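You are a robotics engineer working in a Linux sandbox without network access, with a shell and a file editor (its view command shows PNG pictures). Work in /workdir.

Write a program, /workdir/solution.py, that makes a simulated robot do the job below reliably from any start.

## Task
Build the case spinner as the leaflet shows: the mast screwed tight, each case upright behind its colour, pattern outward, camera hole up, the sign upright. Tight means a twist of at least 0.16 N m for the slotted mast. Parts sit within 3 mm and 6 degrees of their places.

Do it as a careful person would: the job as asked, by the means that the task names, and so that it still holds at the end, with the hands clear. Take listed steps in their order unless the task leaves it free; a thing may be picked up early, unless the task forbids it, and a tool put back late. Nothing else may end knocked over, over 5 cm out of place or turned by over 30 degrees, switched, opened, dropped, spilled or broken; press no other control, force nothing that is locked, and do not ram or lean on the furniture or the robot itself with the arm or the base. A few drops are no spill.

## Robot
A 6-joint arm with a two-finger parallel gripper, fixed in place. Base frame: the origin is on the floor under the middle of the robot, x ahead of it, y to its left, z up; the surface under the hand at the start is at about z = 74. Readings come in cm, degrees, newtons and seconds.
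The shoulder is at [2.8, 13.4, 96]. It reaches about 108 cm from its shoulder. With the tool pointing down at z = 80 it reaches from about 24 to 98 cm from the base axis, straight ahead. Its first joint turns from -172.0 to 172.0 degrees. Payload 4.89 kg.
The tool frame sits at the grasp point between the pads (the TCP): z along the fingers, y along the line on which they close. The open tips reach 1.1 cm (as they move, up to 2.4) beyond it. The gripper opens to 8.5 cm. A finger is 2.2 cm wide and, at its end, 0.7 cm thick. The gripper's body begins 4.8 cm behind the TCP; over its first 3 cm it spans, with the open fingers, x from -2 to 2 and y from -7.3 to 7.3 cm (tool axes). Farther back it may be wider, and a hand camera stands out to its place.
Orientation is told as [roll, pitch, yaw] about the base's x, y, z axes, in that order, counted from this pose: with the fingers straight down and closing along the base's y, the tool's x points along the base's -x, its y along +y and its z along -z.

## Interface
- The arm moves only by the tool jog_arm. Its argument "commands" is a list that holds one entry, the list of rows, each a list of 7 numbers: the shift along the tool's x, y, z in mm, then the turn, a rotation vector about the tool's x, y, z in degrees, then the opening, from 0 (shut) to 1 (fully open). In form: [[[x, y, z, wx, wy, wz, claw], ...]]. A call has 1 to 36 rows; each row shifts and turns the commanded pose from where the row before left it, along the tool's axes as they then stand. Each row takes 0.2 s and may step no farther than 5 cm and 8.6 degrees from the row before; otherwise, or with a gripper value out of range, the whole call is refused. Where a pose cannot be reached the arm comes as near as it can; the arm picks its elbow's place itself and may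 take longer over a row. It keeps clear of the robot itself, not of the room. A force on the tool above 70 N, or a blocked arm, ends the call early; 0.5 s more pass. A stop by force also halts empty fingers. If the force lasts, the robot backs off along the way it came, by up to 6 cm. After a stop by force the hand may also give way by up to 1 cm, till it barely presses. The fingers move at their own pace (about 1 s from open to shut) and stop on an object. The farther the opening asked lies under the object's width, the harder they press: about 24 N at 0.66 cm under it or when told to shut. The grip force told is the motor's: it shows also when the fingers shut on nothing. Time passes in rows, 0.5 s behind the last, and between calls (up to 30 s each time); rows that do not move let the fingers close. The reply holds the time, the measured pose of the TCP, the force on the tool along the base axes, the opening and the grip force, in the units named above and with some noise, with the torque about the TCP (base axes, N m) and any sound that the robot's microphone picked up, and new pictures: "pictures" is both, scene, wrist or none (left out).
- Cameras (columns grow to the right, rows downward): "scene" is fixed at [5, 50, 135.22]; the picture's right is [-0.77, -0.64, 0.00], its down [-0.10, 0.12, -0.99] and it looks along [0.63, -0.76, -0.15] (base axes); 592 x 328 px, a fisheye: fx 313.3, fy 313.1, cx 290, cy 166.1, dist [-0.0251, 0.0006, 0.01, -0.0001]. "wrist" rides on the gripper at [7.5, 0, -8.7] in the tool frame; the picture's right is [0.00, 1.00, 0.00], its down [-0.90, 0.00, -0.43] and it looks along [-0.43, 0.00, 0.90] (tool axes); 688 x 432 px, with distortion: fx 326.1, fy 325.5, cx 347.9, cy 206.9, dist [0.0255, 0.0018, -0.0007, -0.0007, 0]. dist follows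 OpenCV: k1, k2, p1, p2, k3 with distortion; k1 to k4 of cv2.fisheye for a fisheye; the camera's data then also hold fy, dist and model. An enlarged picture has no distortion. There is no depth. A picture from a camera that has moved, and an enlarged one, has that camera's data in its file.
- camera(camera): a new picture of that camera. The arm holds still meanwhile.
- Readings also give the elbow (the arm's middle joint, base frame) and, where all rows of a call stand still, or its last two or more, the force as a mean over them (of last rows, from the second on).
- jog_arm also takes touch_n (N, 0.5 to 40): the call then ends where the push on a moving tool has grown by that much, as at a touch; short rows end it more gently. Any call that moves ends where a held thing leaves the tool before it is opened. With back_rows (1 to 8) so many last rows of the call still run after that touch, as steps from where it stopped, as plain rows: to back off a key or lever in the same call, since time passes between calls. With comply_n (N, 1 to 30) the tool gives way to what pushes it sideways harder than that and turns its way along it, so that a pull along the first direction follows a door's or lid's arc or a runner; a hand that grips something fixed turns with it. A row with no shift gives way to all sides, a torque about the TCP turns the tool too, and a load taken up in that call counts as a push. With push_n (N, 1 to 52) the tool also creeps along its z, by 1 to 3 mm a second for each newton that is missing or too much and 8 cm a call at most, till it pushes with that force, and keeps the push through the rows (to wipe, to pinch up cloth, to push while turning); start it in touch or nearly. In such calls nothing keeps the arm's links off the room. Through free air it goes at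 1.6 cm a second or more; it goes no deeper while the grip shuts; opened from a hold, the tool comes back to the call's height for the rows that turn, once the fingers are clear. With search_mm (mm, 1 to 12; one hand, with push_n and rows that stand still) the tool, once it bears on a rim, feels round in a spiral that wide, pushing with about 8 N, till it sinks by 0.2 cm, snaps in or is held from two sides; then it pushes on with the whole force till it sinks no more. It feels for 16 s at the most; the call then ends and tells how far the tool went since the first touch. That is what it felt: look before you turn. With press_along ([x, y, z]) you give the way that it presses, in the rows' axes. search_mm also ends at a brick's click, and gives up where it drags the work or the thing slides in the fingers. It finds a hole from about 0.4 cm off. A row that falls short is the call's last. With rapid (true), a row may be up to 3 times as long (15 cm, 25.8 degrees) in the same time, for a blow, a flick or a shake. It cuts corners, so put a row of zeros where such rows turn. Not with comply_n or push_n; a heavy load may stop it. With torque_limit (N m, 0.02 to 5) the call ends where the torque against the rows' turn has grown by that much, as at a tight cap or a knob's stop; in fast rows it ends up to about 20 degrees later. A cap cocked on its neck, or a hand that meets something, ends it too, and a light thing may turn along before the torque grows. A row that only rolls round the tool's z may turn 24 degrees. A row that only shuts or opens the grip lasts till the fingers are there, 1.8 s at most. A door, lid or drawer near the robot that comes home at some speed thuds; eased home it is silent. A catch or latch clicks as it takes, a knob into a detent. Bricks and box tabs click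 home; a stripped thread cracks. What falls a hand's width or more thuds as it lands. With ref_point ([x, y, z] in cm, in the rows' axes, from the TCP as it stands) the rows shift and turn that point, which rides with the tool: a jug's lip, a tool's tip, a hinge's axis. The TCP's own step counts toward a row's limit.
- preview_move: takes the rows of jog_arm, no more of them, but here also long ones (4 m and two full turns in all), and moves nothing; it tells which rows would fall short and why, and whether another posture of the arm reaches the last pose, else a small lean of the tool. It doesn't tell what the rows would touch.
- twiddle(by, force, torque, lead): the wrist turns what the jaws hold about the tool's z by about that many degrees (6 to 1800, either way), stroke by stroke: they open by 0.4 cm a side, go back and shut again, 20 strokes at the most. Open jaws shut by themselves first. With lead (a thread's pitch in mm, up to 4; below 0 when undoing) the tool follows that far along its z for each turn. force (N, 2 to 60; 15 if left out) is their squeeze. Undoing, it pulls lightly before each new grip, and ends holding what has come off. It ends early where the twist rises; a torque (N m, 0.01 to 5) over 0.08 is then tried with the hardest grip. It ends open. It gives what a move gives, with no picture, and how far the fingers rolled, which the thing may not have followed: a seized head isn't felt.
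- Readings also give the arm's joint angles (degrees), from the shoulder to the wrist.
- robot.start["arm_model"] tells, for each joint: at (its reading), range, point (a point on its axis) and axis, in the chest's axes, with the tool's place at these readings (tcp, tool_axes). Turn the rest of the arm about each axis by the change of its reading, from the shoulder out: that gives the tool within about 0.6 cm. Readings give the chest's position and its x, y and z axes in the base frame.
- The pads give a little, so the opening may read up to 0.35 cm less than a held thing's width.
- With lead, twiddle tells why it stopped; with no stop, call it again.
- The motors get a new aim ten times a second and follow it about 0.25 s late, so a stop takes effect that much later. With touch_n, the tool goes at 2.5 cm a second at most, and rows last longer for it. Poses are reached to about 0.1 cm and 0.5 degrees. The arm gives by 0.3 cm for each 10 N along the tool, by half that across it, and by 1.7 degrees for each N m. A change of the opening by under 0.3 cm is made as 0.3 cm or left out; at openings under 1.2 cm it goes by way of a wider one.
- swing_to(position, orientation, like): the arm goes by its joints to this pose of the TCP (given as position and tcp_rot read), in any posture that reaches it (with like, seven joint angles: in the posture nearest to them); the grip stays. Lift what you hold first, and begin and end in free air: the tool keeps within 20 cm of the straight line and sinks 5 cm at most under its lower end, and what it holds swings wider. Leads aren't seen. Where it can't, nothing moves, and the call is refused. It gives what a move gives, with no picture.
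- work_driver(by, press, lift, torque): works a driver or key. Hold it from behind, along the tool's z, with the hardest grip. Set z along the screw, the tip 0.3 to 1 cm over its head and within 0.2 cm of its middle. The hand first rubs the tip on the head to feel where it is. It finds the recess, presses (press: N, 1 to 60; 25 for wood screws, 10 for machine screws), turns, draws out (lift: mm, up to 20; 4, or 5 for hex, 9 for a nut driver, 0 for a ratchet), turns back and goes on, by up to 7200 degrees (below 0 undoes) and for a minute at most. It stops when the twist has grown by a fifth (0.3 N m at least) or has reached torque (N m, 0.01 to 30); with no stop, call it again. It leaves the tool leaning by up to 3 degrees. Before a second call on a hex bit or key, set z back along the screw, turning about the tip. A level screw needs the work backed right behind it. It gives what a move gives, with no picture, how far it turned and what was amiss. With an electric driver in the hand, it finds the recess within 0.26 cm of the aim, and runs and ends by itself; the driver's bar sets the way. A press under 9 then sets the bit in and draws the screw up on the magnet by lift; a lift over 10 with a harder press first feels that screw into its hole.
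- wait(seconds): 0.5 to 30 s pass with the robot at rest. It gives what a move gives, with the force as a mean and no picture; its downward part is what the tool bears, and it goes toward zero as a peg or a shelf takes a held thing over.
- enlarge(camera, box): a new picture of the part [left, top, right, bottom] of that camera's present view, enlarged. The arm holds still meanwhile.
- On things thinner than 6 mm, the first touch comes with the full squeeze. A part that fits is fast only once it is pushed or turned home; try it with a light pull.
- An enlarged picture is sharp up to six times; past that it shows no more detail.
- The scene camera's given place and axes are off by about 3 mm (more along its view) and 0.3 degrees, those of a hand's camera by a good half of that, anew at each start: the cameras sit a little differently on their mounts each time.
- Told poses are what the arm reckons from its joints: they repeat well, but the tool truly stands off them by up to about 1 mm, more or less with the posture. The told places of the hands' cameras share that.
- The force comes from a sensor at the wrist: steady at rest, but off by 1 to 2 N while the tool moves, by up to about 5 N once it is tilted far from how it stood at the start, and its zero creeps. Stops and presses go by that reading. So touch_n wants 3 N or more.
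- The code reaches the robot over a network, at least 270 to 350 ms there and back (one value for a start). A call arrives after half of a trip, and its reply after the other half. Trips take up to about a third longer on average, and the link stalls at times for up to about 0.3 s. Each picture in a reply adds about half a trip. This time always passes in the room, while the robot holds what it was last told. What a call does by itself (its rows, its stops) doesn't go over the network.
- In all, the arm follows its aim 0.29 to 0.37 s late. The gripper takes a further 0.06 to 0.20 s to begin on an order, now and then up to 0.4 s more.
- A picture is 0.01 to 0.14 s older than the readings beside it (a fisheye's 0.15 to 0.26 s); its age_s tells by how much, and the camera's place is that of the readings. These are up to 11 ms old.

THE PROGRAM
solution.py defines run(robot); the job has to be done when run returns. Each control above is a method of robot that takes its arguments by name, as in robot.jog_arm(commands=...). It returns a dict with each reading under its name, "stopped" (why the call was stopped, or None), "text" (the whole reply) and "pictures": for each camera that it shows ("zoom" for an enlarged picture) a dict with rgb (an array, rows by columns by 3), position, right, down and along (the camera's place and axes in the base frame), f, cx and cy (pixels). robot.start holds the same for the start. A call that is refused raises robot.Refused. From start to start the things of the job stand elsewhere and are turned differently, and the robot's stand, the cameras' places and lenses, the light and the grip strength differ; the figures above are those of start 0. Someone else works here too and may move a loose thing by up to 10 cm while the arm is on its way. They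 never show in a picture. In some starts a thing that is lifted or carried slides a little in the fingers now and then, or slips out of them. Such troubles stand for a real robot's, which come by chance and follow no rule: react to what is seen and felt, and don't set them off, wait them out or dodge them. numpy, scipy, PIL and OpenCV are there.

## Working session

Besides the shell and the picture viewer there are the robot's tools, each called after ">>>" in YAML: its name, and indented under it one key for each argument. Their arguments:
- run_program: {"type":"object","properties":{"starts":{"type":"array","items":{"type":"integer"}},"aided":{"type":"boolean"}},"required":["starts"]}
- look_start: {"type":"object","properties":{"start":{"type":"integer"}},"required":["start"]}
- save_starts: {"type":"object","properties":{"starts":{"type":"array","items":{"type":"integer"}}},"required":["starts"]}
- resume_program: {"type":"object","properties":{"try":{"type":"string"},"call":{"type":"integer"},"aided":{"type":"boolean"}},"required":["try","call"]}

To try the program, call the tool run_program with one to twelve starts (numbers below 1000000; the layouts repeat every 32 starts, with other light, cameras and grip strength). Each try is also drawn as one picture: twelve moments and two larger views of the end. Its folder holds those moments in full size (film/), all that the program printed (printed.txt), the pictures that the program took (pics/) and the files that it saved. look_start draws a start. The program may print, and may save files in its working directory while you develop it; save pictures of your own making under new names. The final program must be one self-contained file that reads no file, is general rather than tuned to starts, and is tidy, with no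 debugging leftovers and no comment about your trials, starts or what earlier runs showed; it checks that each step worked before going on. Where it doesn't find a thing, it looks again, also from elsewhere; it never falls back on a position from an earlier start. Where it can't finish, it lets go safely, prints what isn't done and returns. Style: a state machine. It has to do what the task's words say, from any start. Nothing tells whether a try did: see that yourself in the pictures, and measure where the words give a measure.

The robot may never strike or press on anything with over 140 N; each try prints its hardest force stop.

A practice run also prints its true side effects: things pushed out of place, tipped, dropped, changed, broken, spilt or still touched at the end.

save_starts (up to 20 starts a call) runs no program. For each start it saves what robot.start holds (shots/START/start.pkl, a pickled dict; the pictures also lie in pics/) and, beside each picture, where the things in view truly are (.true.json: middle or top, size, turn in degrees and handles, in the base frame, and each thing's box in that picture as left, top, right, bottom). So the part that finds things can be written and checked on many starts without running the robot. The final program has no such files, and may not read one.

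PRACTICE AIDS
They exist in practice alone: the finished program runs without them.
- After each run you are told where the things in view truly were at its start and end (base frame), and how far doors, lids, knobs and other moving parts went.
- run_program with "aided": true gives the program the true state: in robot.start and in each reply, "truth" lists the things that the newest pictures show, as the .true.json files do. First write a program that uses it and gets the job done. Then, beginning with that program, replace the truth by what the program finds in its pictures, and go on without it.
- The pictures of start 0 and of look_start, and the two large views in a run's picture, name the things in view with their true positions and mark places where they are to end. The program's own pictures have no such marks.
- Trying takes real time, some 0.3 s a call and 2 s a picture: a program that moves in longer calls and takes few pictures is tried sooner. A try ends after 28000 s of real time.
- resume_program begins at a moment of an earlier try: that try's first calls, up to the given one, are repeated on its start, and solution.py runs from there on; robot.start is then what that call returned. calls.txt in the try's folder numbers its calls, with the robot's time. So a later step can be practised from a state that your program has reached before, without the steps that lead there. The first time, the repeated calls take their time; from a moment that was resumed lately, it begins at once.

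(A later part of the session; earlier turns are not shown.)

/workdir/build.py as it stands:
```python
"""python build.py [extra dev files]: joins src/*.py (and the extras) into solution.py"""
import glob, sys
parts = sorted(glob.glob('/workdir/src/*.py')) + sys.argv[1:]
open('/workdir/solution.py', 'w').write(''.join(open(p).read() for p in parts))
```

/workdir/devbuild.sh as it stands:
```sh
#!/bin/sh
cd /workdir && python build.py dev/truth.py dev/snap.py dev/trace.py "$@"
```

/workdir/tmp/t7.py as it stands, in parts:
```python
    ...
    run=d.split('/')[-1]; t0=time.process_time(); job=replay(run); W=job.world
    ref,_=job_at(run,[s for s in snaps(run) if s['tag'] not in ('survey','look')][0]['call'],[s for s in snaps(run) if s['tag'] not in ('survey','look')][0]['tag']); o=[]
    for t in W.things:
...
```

```bash
cd /workdir && cat src/70_job.py
```

```text
# --------------------------------------------------------------------------
# The job
# --------------------------------------------------------------------------

TWIST = 0.25            # N m, with a margin over the 0.16 that count as tight
MOST_SETBACKS, MOST_PLANS = 14, 70
# Views of the table as (point seen, from the mat's middle; yaw; tilt; distance):
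SURVEY_VIEWS = (((-6, 28), 0, 30, 42), ((-4, 26), -90, 10, 42), ((-2, -4), -90, 10, 42), ((-6, -8), 0, 30, 42),
                ((-6, -34), 0, 30, 42), ((-4, -20), 90, 10, 42), ((0, -40), 90, 20, 42))
FOOT_VIEWS = (((0, 0), 130, 12, 30), ((0, 0), 45, 25, 30), ((0, 0), -45, 25, 40), ((0, 0), -130, 12, 30))
# Where a part is tried next if it does not go in:
CASE_NUDGES = [shift(x, y) for x, y in ((0, 0), (0, 0.15), (0, -0.15), (0.4, 0), (-0.4, 0), (0, 0.3), (0, -0.3))]
SIGN_NUDGES = [turn(z=angle) for angle in (0, 0, 1.5, -1.5, 3, -3)]
RACK_NUDGES = [shift(y=y) for y in (0, 0.15, -0.15, 0.3, -0.3, 0.45, -0.45)]


class Step:
    """A part's place on the part of an earlier step, and how far above that place it is lined up."""

    def __init__(self, name, kind, base, place, rise, turns=(0,)):
        self.name, self.kind, self.base, self.place, self.rise, self.turns = name, kind, base, place, rise, turns
        self.part = None

    def seats(self):
        return [self.base.part.pose @ self.place @ turn(z=angle) for angle in self.turns]

    def nearest_seat(self, where):
        seats = self.seats()
        if len(seats) > 2:
            return seats[0] @ turn(z=heading((inverse(seats[0]) @ where)[:3, 0]))
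        return min(seats, key=lambda seat: gap(seat, where)[1])

    def at_rest(self, where):
        """The pose that the part takes when it is let go in its nearest seat: a case leans on its holder's front."""
        return self.nearest_seat(where) @ (shift(y=0.09) @ turn(x=3) if self.base.kind is HOLDER else np.eye(4))

    def holds(self, thing):
        """Tells whether a part is in its seat, which centres it if it is down; the sign alone can be down and yet off."""
        seat = self.nearest_seat(thing.pose)
        x, y, z = (inverse(seat) @ thing.pose)[:3, 3]
        return (not thing.is_lost and math.hypot(x, y) < (0.25 if self.kind is SIGN else 0.5) and -0.6 < z < 0.3
                and gap(seat, thing.pose)[1] < 5.8)


def leaflet_stages():
    """The leaflet's pictures in their order; the steps within one may come in any order."""
    def on_post(kind, height):
        return Step(f'the {kind.name} on the post', kind, foot, shift(z=height), STUD_TOP + 1.0 - height, range(0, 360, 30))

    foot = Step('the foot on the mat', FOOT, None, None, 0)
    ring, disc = on_post(RING, FOOT_TOP), on_post(DISC, FOOT_TOP + RING_HEIGHT)
    collar, mast = on_post(COLLAR, FOOT_TOP + RING_HEIGHT + DISC_HEIGHT), on_post(MAST, SHOULDER)
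    holders = [Step(f'the holder behind {colour}', HOLDER, disc,
                    turn(z=90 * side) @ shift(PEG_CIRCLE, 0, DISC_PLATE) @ turn(z=90), PEG_HEIGHT + 1.2)
               for side, colour in enumerate(COLOURS)]
    cases = [Step(f'the {colour} case in its holder', CASES[colour], holder, shift(z=HOLDER_FLOOR),
                  HOLDER_FRONT - HOLDER_FLOOR + 1.5) for colour, holder in zip(COLOURS, holders)]
    sign = Step('the sign in the slot', SIGN, mast, shift(z=MAST_HEIGHT - SLOT_DEPTH), SLOT_DEPTH + 1.0, (0, 180))
    return [[foot], [ring], [disc], [collar], [mast], holders, cases, [sign]]


class State(enum.Enum):
    """Each state's value names the method of Job that does its work and gives the next state."""
    SURVEY = 'survey'
    CHOOSE = 'choose'
    SEARCH = 'search'
    REACH = 'reach'
    PUSH = 'push'
    TAKE = 'take'
    CARRY = 'carry'
    LOWER = 'lower'
    REGRIP = 'regrip'
    TIGHTEN = 'tighten'
    RELEASE = 'release'
    CHECK = 'check'
    REVIEW = 'review'
    RECOVER = 'recover'
    GIVE_UP = 'give_up'
    END = 'end'


class Job:
    """The state machine."""

    def __init__(self, robot):
        self.robot, self.arm, self.world = robot, Arm(robot), World()
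        self.planner = Planner(self.world, self.arm.kinematics)
        self.camera = Camera(robot.start['pictures']['wrist'], self.arm.told)
        self.stages = leaflet_stages()
        self.steps = [step for stage in self.stages for step in stage]
        self.step = None        # the step at hand; none while a part is only moved aside
        self.plan = None
        self.way_out = None     # the free pose from which the hand went in close
        self.is_carrying = False
        self.is_in_doubt = False    # something went wrong since what is built was last looked over
        self.setbacks = self.plans_made = 0

    def run(self):
        state = State.SURVEY
        while state is not State.END:
            try:
                state = getattr(self, state.value)()
            except Exception as trouble:
                print(f'Trouble in state {state.name}: {trouble}')
                self.setbacks += 1
                if state is State.GIVE_UP:
                    state = State.END
                else:
                    state = State.RECOVER if self.setbacks < MOST_SETBACKS + 3 else State.GIVE_UP

    # Means that the states share

    def due(self):
        """The open steps of the first stage that is not finished."""
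        return next(filter(None, ([step for step in stage if step.part is None] for stage in self.stages)), [])

    def go(self, *waypoints, **options):
        why = self.arm.move(*waypoints, **options)
        self.check_grip()
        if why:
            raise Trouble(f'the arm was stopped: {why}')

    def check_grip(self):
        if self.is_carrying:
            thing, grasp = self.plan.thing, self.plan.grasp
            thing.pose = self.arm.tool @ inverse(grasp.tool)
            if self.arm.width < 0.5 * grasp.width or 'left the tool' in self.arm.reading['text']:
                self.is_carrying, thing.is_lost = False, True
                raise Trouble(f'the {thing.kind.name} slipped out of the fingers')

    def travel(self, goal):
        if self.is_carrying:
            thing, grasp = self.plan.thing, self.plan.grasp
            self.go(*self.planner.route(self.arm.aim, goal, grasp.width, thing, grasp), stride=2.5, swing=6.0)
        else:
            self.go(*self.planner.route(self.arm.aim, goal, max(self.arm.width, self.arm.opening)))

    def look(self):
        view = View(self.robot.camera(camera='wrist')['pictures']['wrist'], self.camera, self.arm.told, self.arm.width)
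        self.arm.agree_with(view.tool)
        return view

    def look_closer(self, view, point):
        """An enlarged view of what is round a point in the view that was taken last."""
        middle = np.clip(view.project(point), 45, np.array(view.clear.shape[::-1]) - 45)
        picture = self.robot.enlarge(camera='wrist', box=np.r_[middle - 44, middle + 44].round().astype(int).tolist())
        return View(picture['pictures']['zoom'], self.camera, self.arm.told, self.arm.width)

    def look_from(self, sights):
        """Views for each (point, yaw, tilt, distance) that the arm can look along."""
        views = []
        for sight in sights:
            tool = self.planner.viewpoint(*sight, self.camera)
            if tool is not None:
                self.travel(tool)
                self.arm.set_opening(FULL_OPENING)
                views.append(self.look())
        if not views:
            raise Trouble('there is no place to look from')
        return views

    def look_round(self, point, yaws, distance=28):
        side = 1 if self.arm.kinematics.attitude(self.arm.aim)[2] > 0 else -1
        return self.look_from([(point, side * yaw, 28, distance) for yaw in yaws])

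    def look_over_mat(self, sights):
        middle = self.world.the(MAT).middle
        return self.look_from([(middle + (*spot, 1.6), *angles) for spot, *angles in sights])

    def shut_on_part(self):
        thing, width = self.plan.thing, self.plan.grasp.width
        self.arm.set_opening(0.0)
        if self.arm.width < 0.5 * width or abs(self.arm.width - width) > 0.45:
            raise Trouble(f'the fingers did not shut on the {thing.kind.name}')

    def lift(self, seen_from):
        """Notes how the part was last seen to sit between the fingers, and lifts it."""
        grasp = self.plan.grasp
        off = inverse(seen_from) @ self.plan.thing.pose @ grasp.tool
        grasp.tool = grasp.tool @ shift(-off[0, 3], 0, -off[2, 3])
        self.is_carrying, self.way_out = True, None
        self.go(shift(z=LIFT) @ self.arm.aim, stride=0.8)

    def let_go(self):
        """Opens the fingers and takes them off the part."""
        away = way_off(self.arm.aim)
        self.is_carrying, self.way_out = False, shift(*RETREAT * away) @ self.arm.aim
        self.arm.set_opening(max(self.arm.opening, self.plan.grasp.opening))
        if self.plan.grasp.clings:
            self.go(shift(*2.2 * unit(away * (1, 1, 0))) @ self.arm.aim, stride=0.5)
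        self.go(shift(*3 * away) @ self.arm.aim, stride=1.0)
        self.go(self.way_out, stride=2.0)
        self.way_out = None

    def measure_grip(self, view):
        """Finds the part in the hand; one that is seen to have slid down or swung in the fingers is from now on held as it is.

        A ring is too low to slide far, and the thin sign is seen edge-on, which hides a slide.
        """
        plan, thing = self.plan, self.plan.thing
        held = Thing(thing.kind, view.tool @ inverse(plan.grasp.tool))
        spread = PINCHED if thing.kind.rack and not plan.grasp.can_build else GRIPPED
        firm = self.world.fit(held, [view], spread, thing, frame=view.tool, reaches=(0.8, 0.4, 0.2, 0.1)[not thing.kind.rack:])
        thing.pose = firm.pose
        if thing.kind in (RING, COLLAR) or (thing.kind is SIGN and plan.grasp.can_build):
            return
        slides = itertools.product((0,), (0, -10, 10)) if firm.all_round > 0.7 else itertools.product((0, 0.9), range(-21, 22, 7))
        guesses = [shift(z=-drop) @ view.tool @ turn(y=swing) @ inverse(plan.grasp.tool) for drop, swing in slides]
        fits = [self.world.fit(Thing(thing.kind, guess), [view], SLID, thing, frame=view.tool, reaches=(1.5, 0.8, 0.4, 0.2, 0.1))
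                for guess in guesses]
        pads = (0, 0, tip_reach(plan.grasp.width) - 1)
        fits = [fit for fit in fits if carry(fit.pose @ plan.chosen.tool, pads)[2] < carry(view.tool, pads)[2] + 0.4]
        slid = max(fits, key=lambda fit: fit.all_round, default=firm)
        if slid.all_round > max(firm.all_round + 0.1, WELL_SEEN):
            thing.pose, plan.grasp.tool = slid.pose, inverse(slid.pose) @ view.tool
            if self.planner.cost_at(thing, plan.grasp, plan.goal, plan.rise) == math.inf:
                raise Trouble(f'the {thing.kind.name} cannot be put down as it is held')

    def follow_goal(self, view):
        """Brings the place of the step at hand up to date."""
        base = self.step.base.part
        place = inverse(base.pose) @ self.plan.goal
        if self.step.kind is not DISC and not self.world.follow_spinner([view]):
            raise Trouble('the spinner is not where it was')
        if base.kind is MAST:
            self.world.follow(base, [view], BUILT_IN, reaches=(0.5, 0.25, 0.12))
        self.plan.goal = base.pose @ place

    def above_goal(self, is_measured=True):
        """The part's pose when it is lined up: high enough for a slide that is not seen, and off a holder's tall wall."""
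        margin = SAG if self.plan.thing.kind.rack or not is_measured else 0.0
        aside = 0.0 if self.step is None or self.step.base.kind is not HOLDER else 0.3 if is_measured else 1.2
        return shift(z=self.plan.rise + margin) @ self.plan.goal @ shift(y=-aside)

    def line_up(self, nudge):
        """Measures the part in the hand and its place in one picture, and moves it right above that."""
        for _ in range(4):
            view = self.look()
            self.measure_grip(view)
            if self.step:
                self.follow_goal(view)
            now, wanted = self.plan.thing.pose, self.above_goal() @ nudge
            distance, angle = gap(now, wanted)
            if angle < 0.7:
                wanted[:3, :3] = now[:3, :3]
            self.go(wanted @ inverse(now) @ self.arm.aim, stride=1.0, swing=3.0)
            if distance < 0.2 and angle < 1.5:
                return

    def feel_way_down(self):
        """Lowers the lined-up part to a little under its goal at most; tells whether it came to bear on something."""
        x, y, z = (self.plan.goal - self.above_goal())[:3, 3]
        ways = (0, 0, z + self.plan.rise), (x, y, z + self.plan.rise - 0.8), (x, y, z - 0.7)
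        return self.arm.feel(*(shift(*way) @ self.arm.aim for way in ways), force=4 if self.plan.thing.kind.rack else 6, stride=0.2)

    def centre_in_slot(self):
        """Eases the sign in the hand, and brings it along the slot to the middle."""
        goal = self.plan.goal
        along = goal[:3, 0] * (inverse(self.plan.thing.pose) @ goal)[0, 3]
        self.go(shift(z=0.7) @ self.arm.aim, shift(*along + 0.7 * UP) @ self.arm.aim, stride=0.3)
        self.arm.feel(shift(z=-1.2) @ self.arm.aim, force=4, stride=0.2)

    def height(self):
        """How far the part in the hand is above its goal."""
        self.check_grip()
        return self.plan.thing.pose[2, 3] - self.plan.goal[2, 3]

    def locate(self, step, thing):
        """Finds a part in or near its seat from two sides, and if need be from more, or takes it for lost; gives the views."""
        world, views = self.world, []
        thing.pose, thing.is_lost = step.at_rest(thing.pose), False
        for yaws in ((55, -55), (100, 0, -100)):
            views += self.look_round(carry(thing.pose, (0, 0, 1.5 * thing.kind.half[2])), yaws)
            world.follow_spinner(views)
            seat = step.at_rest(thing.pose)
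            fit = world.fit(Thing(thing.kind, seat), views, SEATED, thing, frame=seat, reaches=(0.8, 0.4, 0.2, 0.12))
            if fit.support >= WELL_SEEN and step.holds(fit.thing):
                break
        else:
            guesses = [Thing(thing.kind, shift(z=rise) @ seat) for rise in (0, 1, 2.5, 4.5)]
            fit = max([fit] + [world.fit(guess, views, GUESSED, thing) for guess in guesses], key=lambda fit: fit.support)
        thing.pose, thing.is_lost = fit.pose, fit.support < WELL_SEEN
        return views

    def accept(self, step, thing):
        thing.pose, thing.base, step.part = step.at_rest(thing.pose), step.base.part, thing
        print(f'Done: {step.name}')

    def reopen(self, step):
        """Makes a step due again, and those that build on it."""
        print(f'No longer in its place: {step.name}')
        for later in self.steps:
            if later.base is step and later.part:
                later.part.is_lost = True
                self.reopen(later)
        step.part.base, step.part = None, None

    # The states

    def survey(self):
        """Finds the mat, learns the camera's errors from the foot and the disc, and finds the parts."""
        world = self.world
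        for x, y in ((62, 11), (66, -15), (66, 37), (52, 11), (78, 11)):
            if not world.every(MAT):
                views = self.look_from([(np.array([x, y, TABLE_TOP]), 0, 24, 55)])
                self.camera.learn_tint(views[0])
                world.search(MAT, views, (45, -50), (100, 70), least=0.3)
        wide, near = self.look_over_mat(SURVEY_VIEWS), self.look_over_mat(FOOT_VIEWS)
        self.camera.learn_mount(wide + near)
        world.search_table([FOOT, DISC], wide, least=0.3)
        for thing in map(world.the, (MAT, FOOT, DISC)):
            thing.pose = world.grounded(thing, thing).pose
        adjust([world.the(FOOT), world.the(DISC)], wide + near, world.things, LEVEL, camera=self.camera)
        world.follow(world.the(MAT), wide, LEVEL)
        world.search_table(world.missing(), wide)
        world.find_peg(wide + near)
        self.steps[0].part = world.the(FOOT)
        return State.SEARCH if world.missing() else State.CHOOSE

    def choose(self):
        """Plans the easiest of the steps that are due, or else a move that makes one of them possible."""
        pairs = [(step, thing) for step in self.due() for thing in self.world.loose(step.kind)]
        for step, thing in pairs:
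            if step.holds(thing) and thing.kind is not MAST:
                self.accept(step, thing)
                return State.CHOOSE
        self.plans_made += 1
        if self.due() and (self.setbacks >= MOST_SETBACKS or self.plans_made > MOST_PLANS):
            return State.GIVE_UP
        if (self.due() and not pairs) or any(thing.is_lost for thing in self.world.things):
            return State.SEARCH
        if self.is_in_doubt or not self.due():
            return State.REVIEW
        options = [(plan, step) for step, thing in pairs
                   for plan in itertools.islice(self.planner.plans(thing, step.seats(), step.rise), 1)]
        if options:
            self.plan, self.step = min(options, key=lambda option: option[0].cost)
            for thing in self.planner.in_the_way(self.plan.thing, self.plan.goal):
                for plan in self.planner.ways_aside(thing, {'upright', thing.rest}):
                    self.plan, self.step = plan, None
                    return State.REACH
            return State.REACH
        for step, thing in pairs:
            self.plan, self.step = self.planner.detour(thing, step.seats(), step.rise), None
            if self.plan is None and not any(self.planner.ways_aside(thing, thing.kind.rests)):
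                self.plan = self.planner.push(thing)
            if self.plan:
                return State.REACH
        for _, thing in pairs:
            thing.is_lost = True
        raise Trouble(f'there is no way to put {self.due()[0].name}')

    def search(self):
        """Looks for lost parts in their seats and round where they were, and then all over the table from new sides."""
        world = self.world
        for thing in [thing for thing in world.things if thing.is_lost]:
            spot = np.array([*thing.middle[:2], TABLE_TOP + 2])
            for step in self.due():
                if thing.is_lost and step.kind is thing.kind and math.dist(spot[:2], step.seats()[0][:2, 3]) < 5:
                    self.locate(step, thing)
            if thing.is_lost:
                views = self.look_from([(spot, yaw, tilt, 40) for yaw, tilt in ((-80, 20), (0, 30), (80, 20))])
                world.search(thing.kind, views, spot[:2] - 18, spot[:2] + 18)
        if world.missing():
            vary = self.planner.random.uniform
            sights = [(spot + vary(-5, 5, 2), yaw + vary(-40, 40), vary(10, 35), vary(34, 46)) for spot, yaw, _, _ in SURVEY_VIEWS]
            world.search_table(world.missing(), self.look_over_mat(sights))
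        world.things = [thing for thing in world.things if not thing.is_lost]
        if self.due() and not any(world.loose(step.kind) for step in self.due()):
            raise Trouble(f'the {self.due()[0].kind.name} cannot be found')
        return State.CHOOSE

    def reach(self):
        """Brings the hand over the part, and makes sure that it lies as it was planned."""
        thing, grasp = self.plan.thing, self.plan.grasp
        hover = thing.as_taken @ grasp.tool @ shift(z=-APPROACH)
        yaw = self.arm.kinematics.attitude(hover)[2]
        views = self.look_from([(thing.middle, yaw - math.copysign(70, yaw), 28, 28)])
        if self.planner.clearances([hover], FULL_OPENING, self.planner.obstacles()).min() < 1.5:
            self.arm.set_opening(grasp.opening)
        self.travel(hover)
        views.append(self.look())
        is_racked = thing.kind.rack and thing.rest == 'upright'
        fit = self.world.settle(thing, views) if is_racked else self.world.recognise(thing, views)
        if fit.support < WELL_SEEN or self.world.fit(fit.thing, views[-1:], SEATED, thing, reaches=(0.2,)).support < 0.3:
            thing.is_lost = True
            raise Trouble(f'the {thing.kind.name} is not where it was')
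        thing.pose = fit.pose
        if np.linalg.norm(carry(self.plan.start, thing.kind.corners) - carry(thing.pose, thing.kind.corners), axis=1).max() > 0.7:
            return State.CHOOSE
        return State.TAKE if grasp.width else State.PUSH

    def push(self):
        """Pushes a part that cannot be taken where it lies into the open."""
        plan, thing = self.plan, self.plan.thing
        tool, way = plan.start @ plan.grasp.tool, (plan.goal - plan.start)[:3, 3]
        self.way_out = tool @ shift(z=-APPROACH)
        self.arm.set_opening(0.0)
        self.go(self.way_out, tool @ shift(z=-4), stride=2.0)
        if self.arm.feel(tool, force=6):
            raise Trouble(f'the fingers met something on their way to the {thing.kind.name}')
        self.way_out, thing.pose, thing.is_lost = None, plan.goal, True
        if self.arm.feel(shift(*way + PUSH_GAP * unit(way)) @ tool, force=8, stride=0.5):
            self.planner.blame(plan)
        self.go(shift(*0.3 * UP - 0.8 * unit(way)) @ self.arm.aim, stride=0.5)
        self.go(shift(z=RETREAT) @ self.arm.aim, stride=2.0)
        self.is_in_doubt = True
        return State.SEARCH

    def take(self):
        """Puts the fingers round the part, looks whether it is still there, shuts them and lifts it."""
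        thing, grasp = self.plan.thing, self.plan.grasp
        tool = thing.as_taken @ grasp.tool
        self.way_out = tool @ shift(z=-APPROACH)
        self.arm.set_opening(grasp.opening)
        self.go(self.way_out, tool @ shift(z=-7), stride=2.0)
        if self.arm.feel(tool, force=6):
            raise Trouble(f'the fingers met something on their way to the {thing.kind.name}')
        view = self.look()
        least = WELL_SEEN if grasp.can_build else 0.3
        if not self.world.follow(thing, [view], AT_HAND, least, reaches=(0.5, 0.25, 0.12)):
            thing.is_lost = True
            raise Trouble(f'the {thing.kind.name} is not between the fingers')
        if self.step and thing.kind is MAST and gap(thing.pose, self.plan.goal)[0] < 1.0:
            return State.TIGHTEN
        seen_from = view.tool
        if thing.as_taken is not thing.pose:    # a part that leans in its rack would jam there
            thing.pose = thing.levelled(carry(thing.footing, thing.kind.rack.centre)).pose
            self.go(thing.pose @ grasp.tool, stride=0.4)
            seen_from = self.arm.aim
        self.shut_on_part()
        self.lift(seen_from)
        return State.CARRY

    def carry(self):
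        self.travel(self.above_goal(is_measured=False) @ self.plan.grasp.tool)
        return State.LOWER

    def lower(self):
        """Lowers the part till it bears on something; where that is not yet its place, it feels round or tries again."""
        plan, kind = self.plan, self.plan.thing.kind
        home, rim = 0.9 if kind.rack or kind is MAST else 0.45, plan.rise - 0.6
        is_flat = Thing(kind, plan.goal).is_on_edge
        nudges = [np.eye(4)] * 4 if not is_flat else RACK_NUDGES if not self.step else SIGN_NUDGES if kind is SIGN else CASE_NUDGES
        for attempt, nudge in enumerate(nudges):
            self.line_up(nudge)
            self.way_out = self.arm.aim
            is_borne = self.feel_way_down()
            if self.height() > home:
                self.measure_grip(self.look())
            if self.step and kind.rack is not CASE_RACK and home - 0.23 < self.height() < rim:
                self.arm.press_down(12, 3)
                if kind is SIGN and self.height() < home:
                    self.centre_in_slot()
            for _ in range(2):
                if not self.step and is_flat and home < self.height() < rim:
                    self.arm.press_down(8, 4)
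            height = self.height()
            if is_borne and (height < home or (attempt > 1 and not self.step and not is_flat)):
                return State.TIGHTEN if self.step and kind is MAST else State.RELEASE
            self.go(self.way_out, stride=1.0)
            if is_flat and (height > rim or not is_borne or (plan.can_regrip and self.arm.width < plan.grasp.width - 0.15)):
                break
        if plan.can_regrip:
            return State.REGRIP
        raise Trouble(f'the {kind.name} does not go into its place')

    def regrip(self):
        """Stands a flat part that may have slid on the mat, where the opened fingers keep it upright, and takes it anew."""
        plan, thing = self.plan, self.plan.thing
        plan.can_regrip, self.way_out = False, None
        stand = self.planner.way_down(plan, self.planner.open_places(thing, thing.kind.rests['upright']))
        self.travel(shift(z=stand.rise + SAG) @ stand.goal @ stand.grasp.tool)
        self.way_out = self.arm.aim
        if not self.arm.feel(shift(z=-SAG) @ stand.goal @ stand.grasp.tool, force=4, stride=0.2):
            raise Trouble(f'the {thing.kind.name} does not reach the mat')
        self.is_carrying, thing.pose, plan.grasp = False, stand.goal, copy.copy(plan.chosen)
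        for span in (5, 1):
            tool = thing.pose @ plan.grasp.tool
            self.arm.set_opening(plan.grasp.width + 1.2)
            self.go(tool_pose(tool[:3, 3] - 0.4 * UP, self.arm.kinematics.attitude(tool)[2]), stride=0.5, swing=3.0)
            self.arm.set_opening(plan.grasp.width + 0.2)
            if not self.world.follow_along(thing, self.look(), span):
                thing.is_lost = True
                raise Trouble(f'the {thing.kind.name} does not stand between the fingers')
        self.arm.set_opening(plan.grasp.width + 1.2)
        self.go(thing.pose @ plan.grasp.tool, stride=0.5, swing=3.0)
        self.shut_on_part()
        self.lift(self.arm.aim)
        return State.CARRY

    def tighten(self):
        """Turns the mast down its thread until the twist has risen to what is asked."""
        plan = self.plan
        self.is_carrying, self.way_out, plan.thing.pose = False, shift(z=RETREAT) @ self.arm.aim, plan.goal
        distance, angle = gap(plan.grasp.tool, plan.chosen.tool)
        if distance > 0.4 or angle > 1.5:
            self.arm.set_opening(plan.grasp.opening)
            self.go(shift(z=THREAD_LENGTH) @ plan.goal @ plan.chosen.tool, stride=1.0, swing=3.0)
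        for _ in range(4):
            self.arm.call('twiddle', by=1800, force=20, torque=TWIST, lead=THREAD_PITCH)
            self.arm.opening, why = self.arm.width, self.arm.reading['stopped']
            if why:
                break
        if 'rose to the torque' not in str(why):
            self.let_go()
            raise Trouble(f'the mast did not get tight: {why}')
        return State.RELEASE

    def release(self):
        self.plan.thing.pose = self.plan.goal
        self.let_go()
        return State.CHECK if self.step else State.CHOOSE

    def check(self):
        """Looks whether the part sits in its place, and whether the loose things are still in theirs."""
        thing, step, foot = self.plan.thing, self.step, self.world.the(FOOT)
        stand = foot.pose
        views = self.locate(step, thing)
        if not step.holds(thing):
            raise Trouble(f'{step.name} is not as it should be')
        if thing.kind is MAST:
            top = step.at_rest(thing.pose) @ shift(z=MAST_HEIGHT)
            thing.pose = top @ shift(z=-MAST_HEIGHT) @ turn(z=slot_heading(self.look_closer(views[-1], top[:3, 3]), top))
        self.accept(step, thing)
        if gap(stand, foot.pose)[0] < 0.25:
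            self.world.move(foot, stand)    # as it was measured from right above, which is truer
        self.world.check_loose_things(views)
        return State.CHOOSE

    def review(self):
        """Looks whether what was built on the disc and the mast still holds; if not, its step becomes due again."""
        views = self.look_round(self.world.the(FOOT).middle + 6 * UP, (80, 0, -80), 36)
        if not self.world.follow_spinner(views):
            raise Trouble('the spinner cannot be made out')
        for step in self.steps[1:]:
            if step.part and step.base.kind is not FOOT and self.world.is_gone(step.part, views):
                self.locate(step, step.part)
                if not step.holds(step.part):
                    self.reopen(step)
        self.is_in_doubt = False
        if self.due():
            self.world.check_loose_things(views)
            return State.CHOOSE
        print('The case spinner is built.')
        return State.END

    def recover(self):
        """Backs the hand away; a part that it still holds is set down."""
        if self.steps[0].part is None:
            return State.SURVEY
        way_out, self.way_out, self.is_in_doubt = self.way_out, None, True
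        if self.plan:
            self.planner.blame(self.plan)
            if not self.is_carrying and self.arm.opening == 0:
                self.arm.set_opening(self.plan.grasp.opening)
        if way_out is not None:
            self.go(way_out, stride=1.0)
        if self.is_carrying:
            thing = self.plan.thing
            shunned = None if self.step else Thing(thing.kind, self.plan.goal).rest
            self.plan, self.step = self.planner.way_down(self.plan, self.planner.free_places(thing, thing.kind.rests), shunned), None
            return State.CARRY
        return State.CHOOSE

    def give_up(self):
        """Says what is not done, stands what the hand holds on whatever is under it, and lifts the hand clear."""
        print('Not done:', ', '.join(step.name for step in self.steps if step.part is None))
        if self.is_carrying:
            self.arm.feel(shift(z=TABLE_TOP + 2 - self.arm.aim[2, 3]) @ self.arm.aim, force=4)
        if self.plan:
            self.let_go()
        return State.END


def run(robot):
    Job(robot).run()
```

```bash
cd /workdir && sed -i "s/not in ('survey','look')/not in ('survey','look','start')/g" tmp/t7.py && ./devbuild.sh && (OMP_NUM_THREADS=1 timeout 560 python tmp/t7.py 027 > tmp/o27.txt 2>&1 & OMP_NUM_THREADS=1 timeout 560 python tmp/t7.py 028 > tmp/o28.txt 2>&1; wait); cut -c1-300 tmp/o27.txt tmp/o28.txt
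```

```text
027_start162 [] 26
027_start163 [] 26 rack[ 67.9 -16.4  75.5][  0. 180.]
027_start165 [] 24 rack[68.  -6.5 75.5][  0. 180.]
027_start169 [] 24
027_start173 [] 28
027_start174 [] 22 rack[ 67.9 -16.6  75.5][  0. 180.]
027_start176 [] 22 rack[ 83.  -16.5  75.5][  0. 180.]
027_start181 [] 22 rack[ 68.  -11.6  75.5][  0. 180.]
027_start184 [] 19 rack[ 78.  -26.6  75.5][  0. 180.]
027_start187 [] 20
027_start188 [] 22 rack[ 78.  -11.6  75.5][  0. 180.] peg[77.9  2.4 75.3]None
027_start189 [] 39 peg[68.  -7.7 75.3]None
028_start192 [] 25 rack[ 73.1 -11.3  75.5][  0. 180.]
028_start194 [] 45 rack[ 78.1 -21.5  75.5][  0. 180.] peg[78.1 -7.5 75.3]None
028_start195 [] 25 rack[ 67.9 -16.6  75.5][  0. 180.]
028_start196 [] 27 rack[ 67.9 -11.6  75.5][  0. 180.]
028_start199 [] 23
028_start201 [] 20
028_start202 [] 21 rack[ 78.  -21.6  75.5][  0. 180.]
028_start204 [] 20 rack[ 68.1 -11.6  75.5][  0. 180.]
028_start208 [] 22 rack[ 82.9 -16.6  75.5][  0. 180.]
028_start210 [] 20
028_start212 [] 24 rack[ 83.1 -11.5  75.5][  0. 180.]
028_start214 [] 20
```

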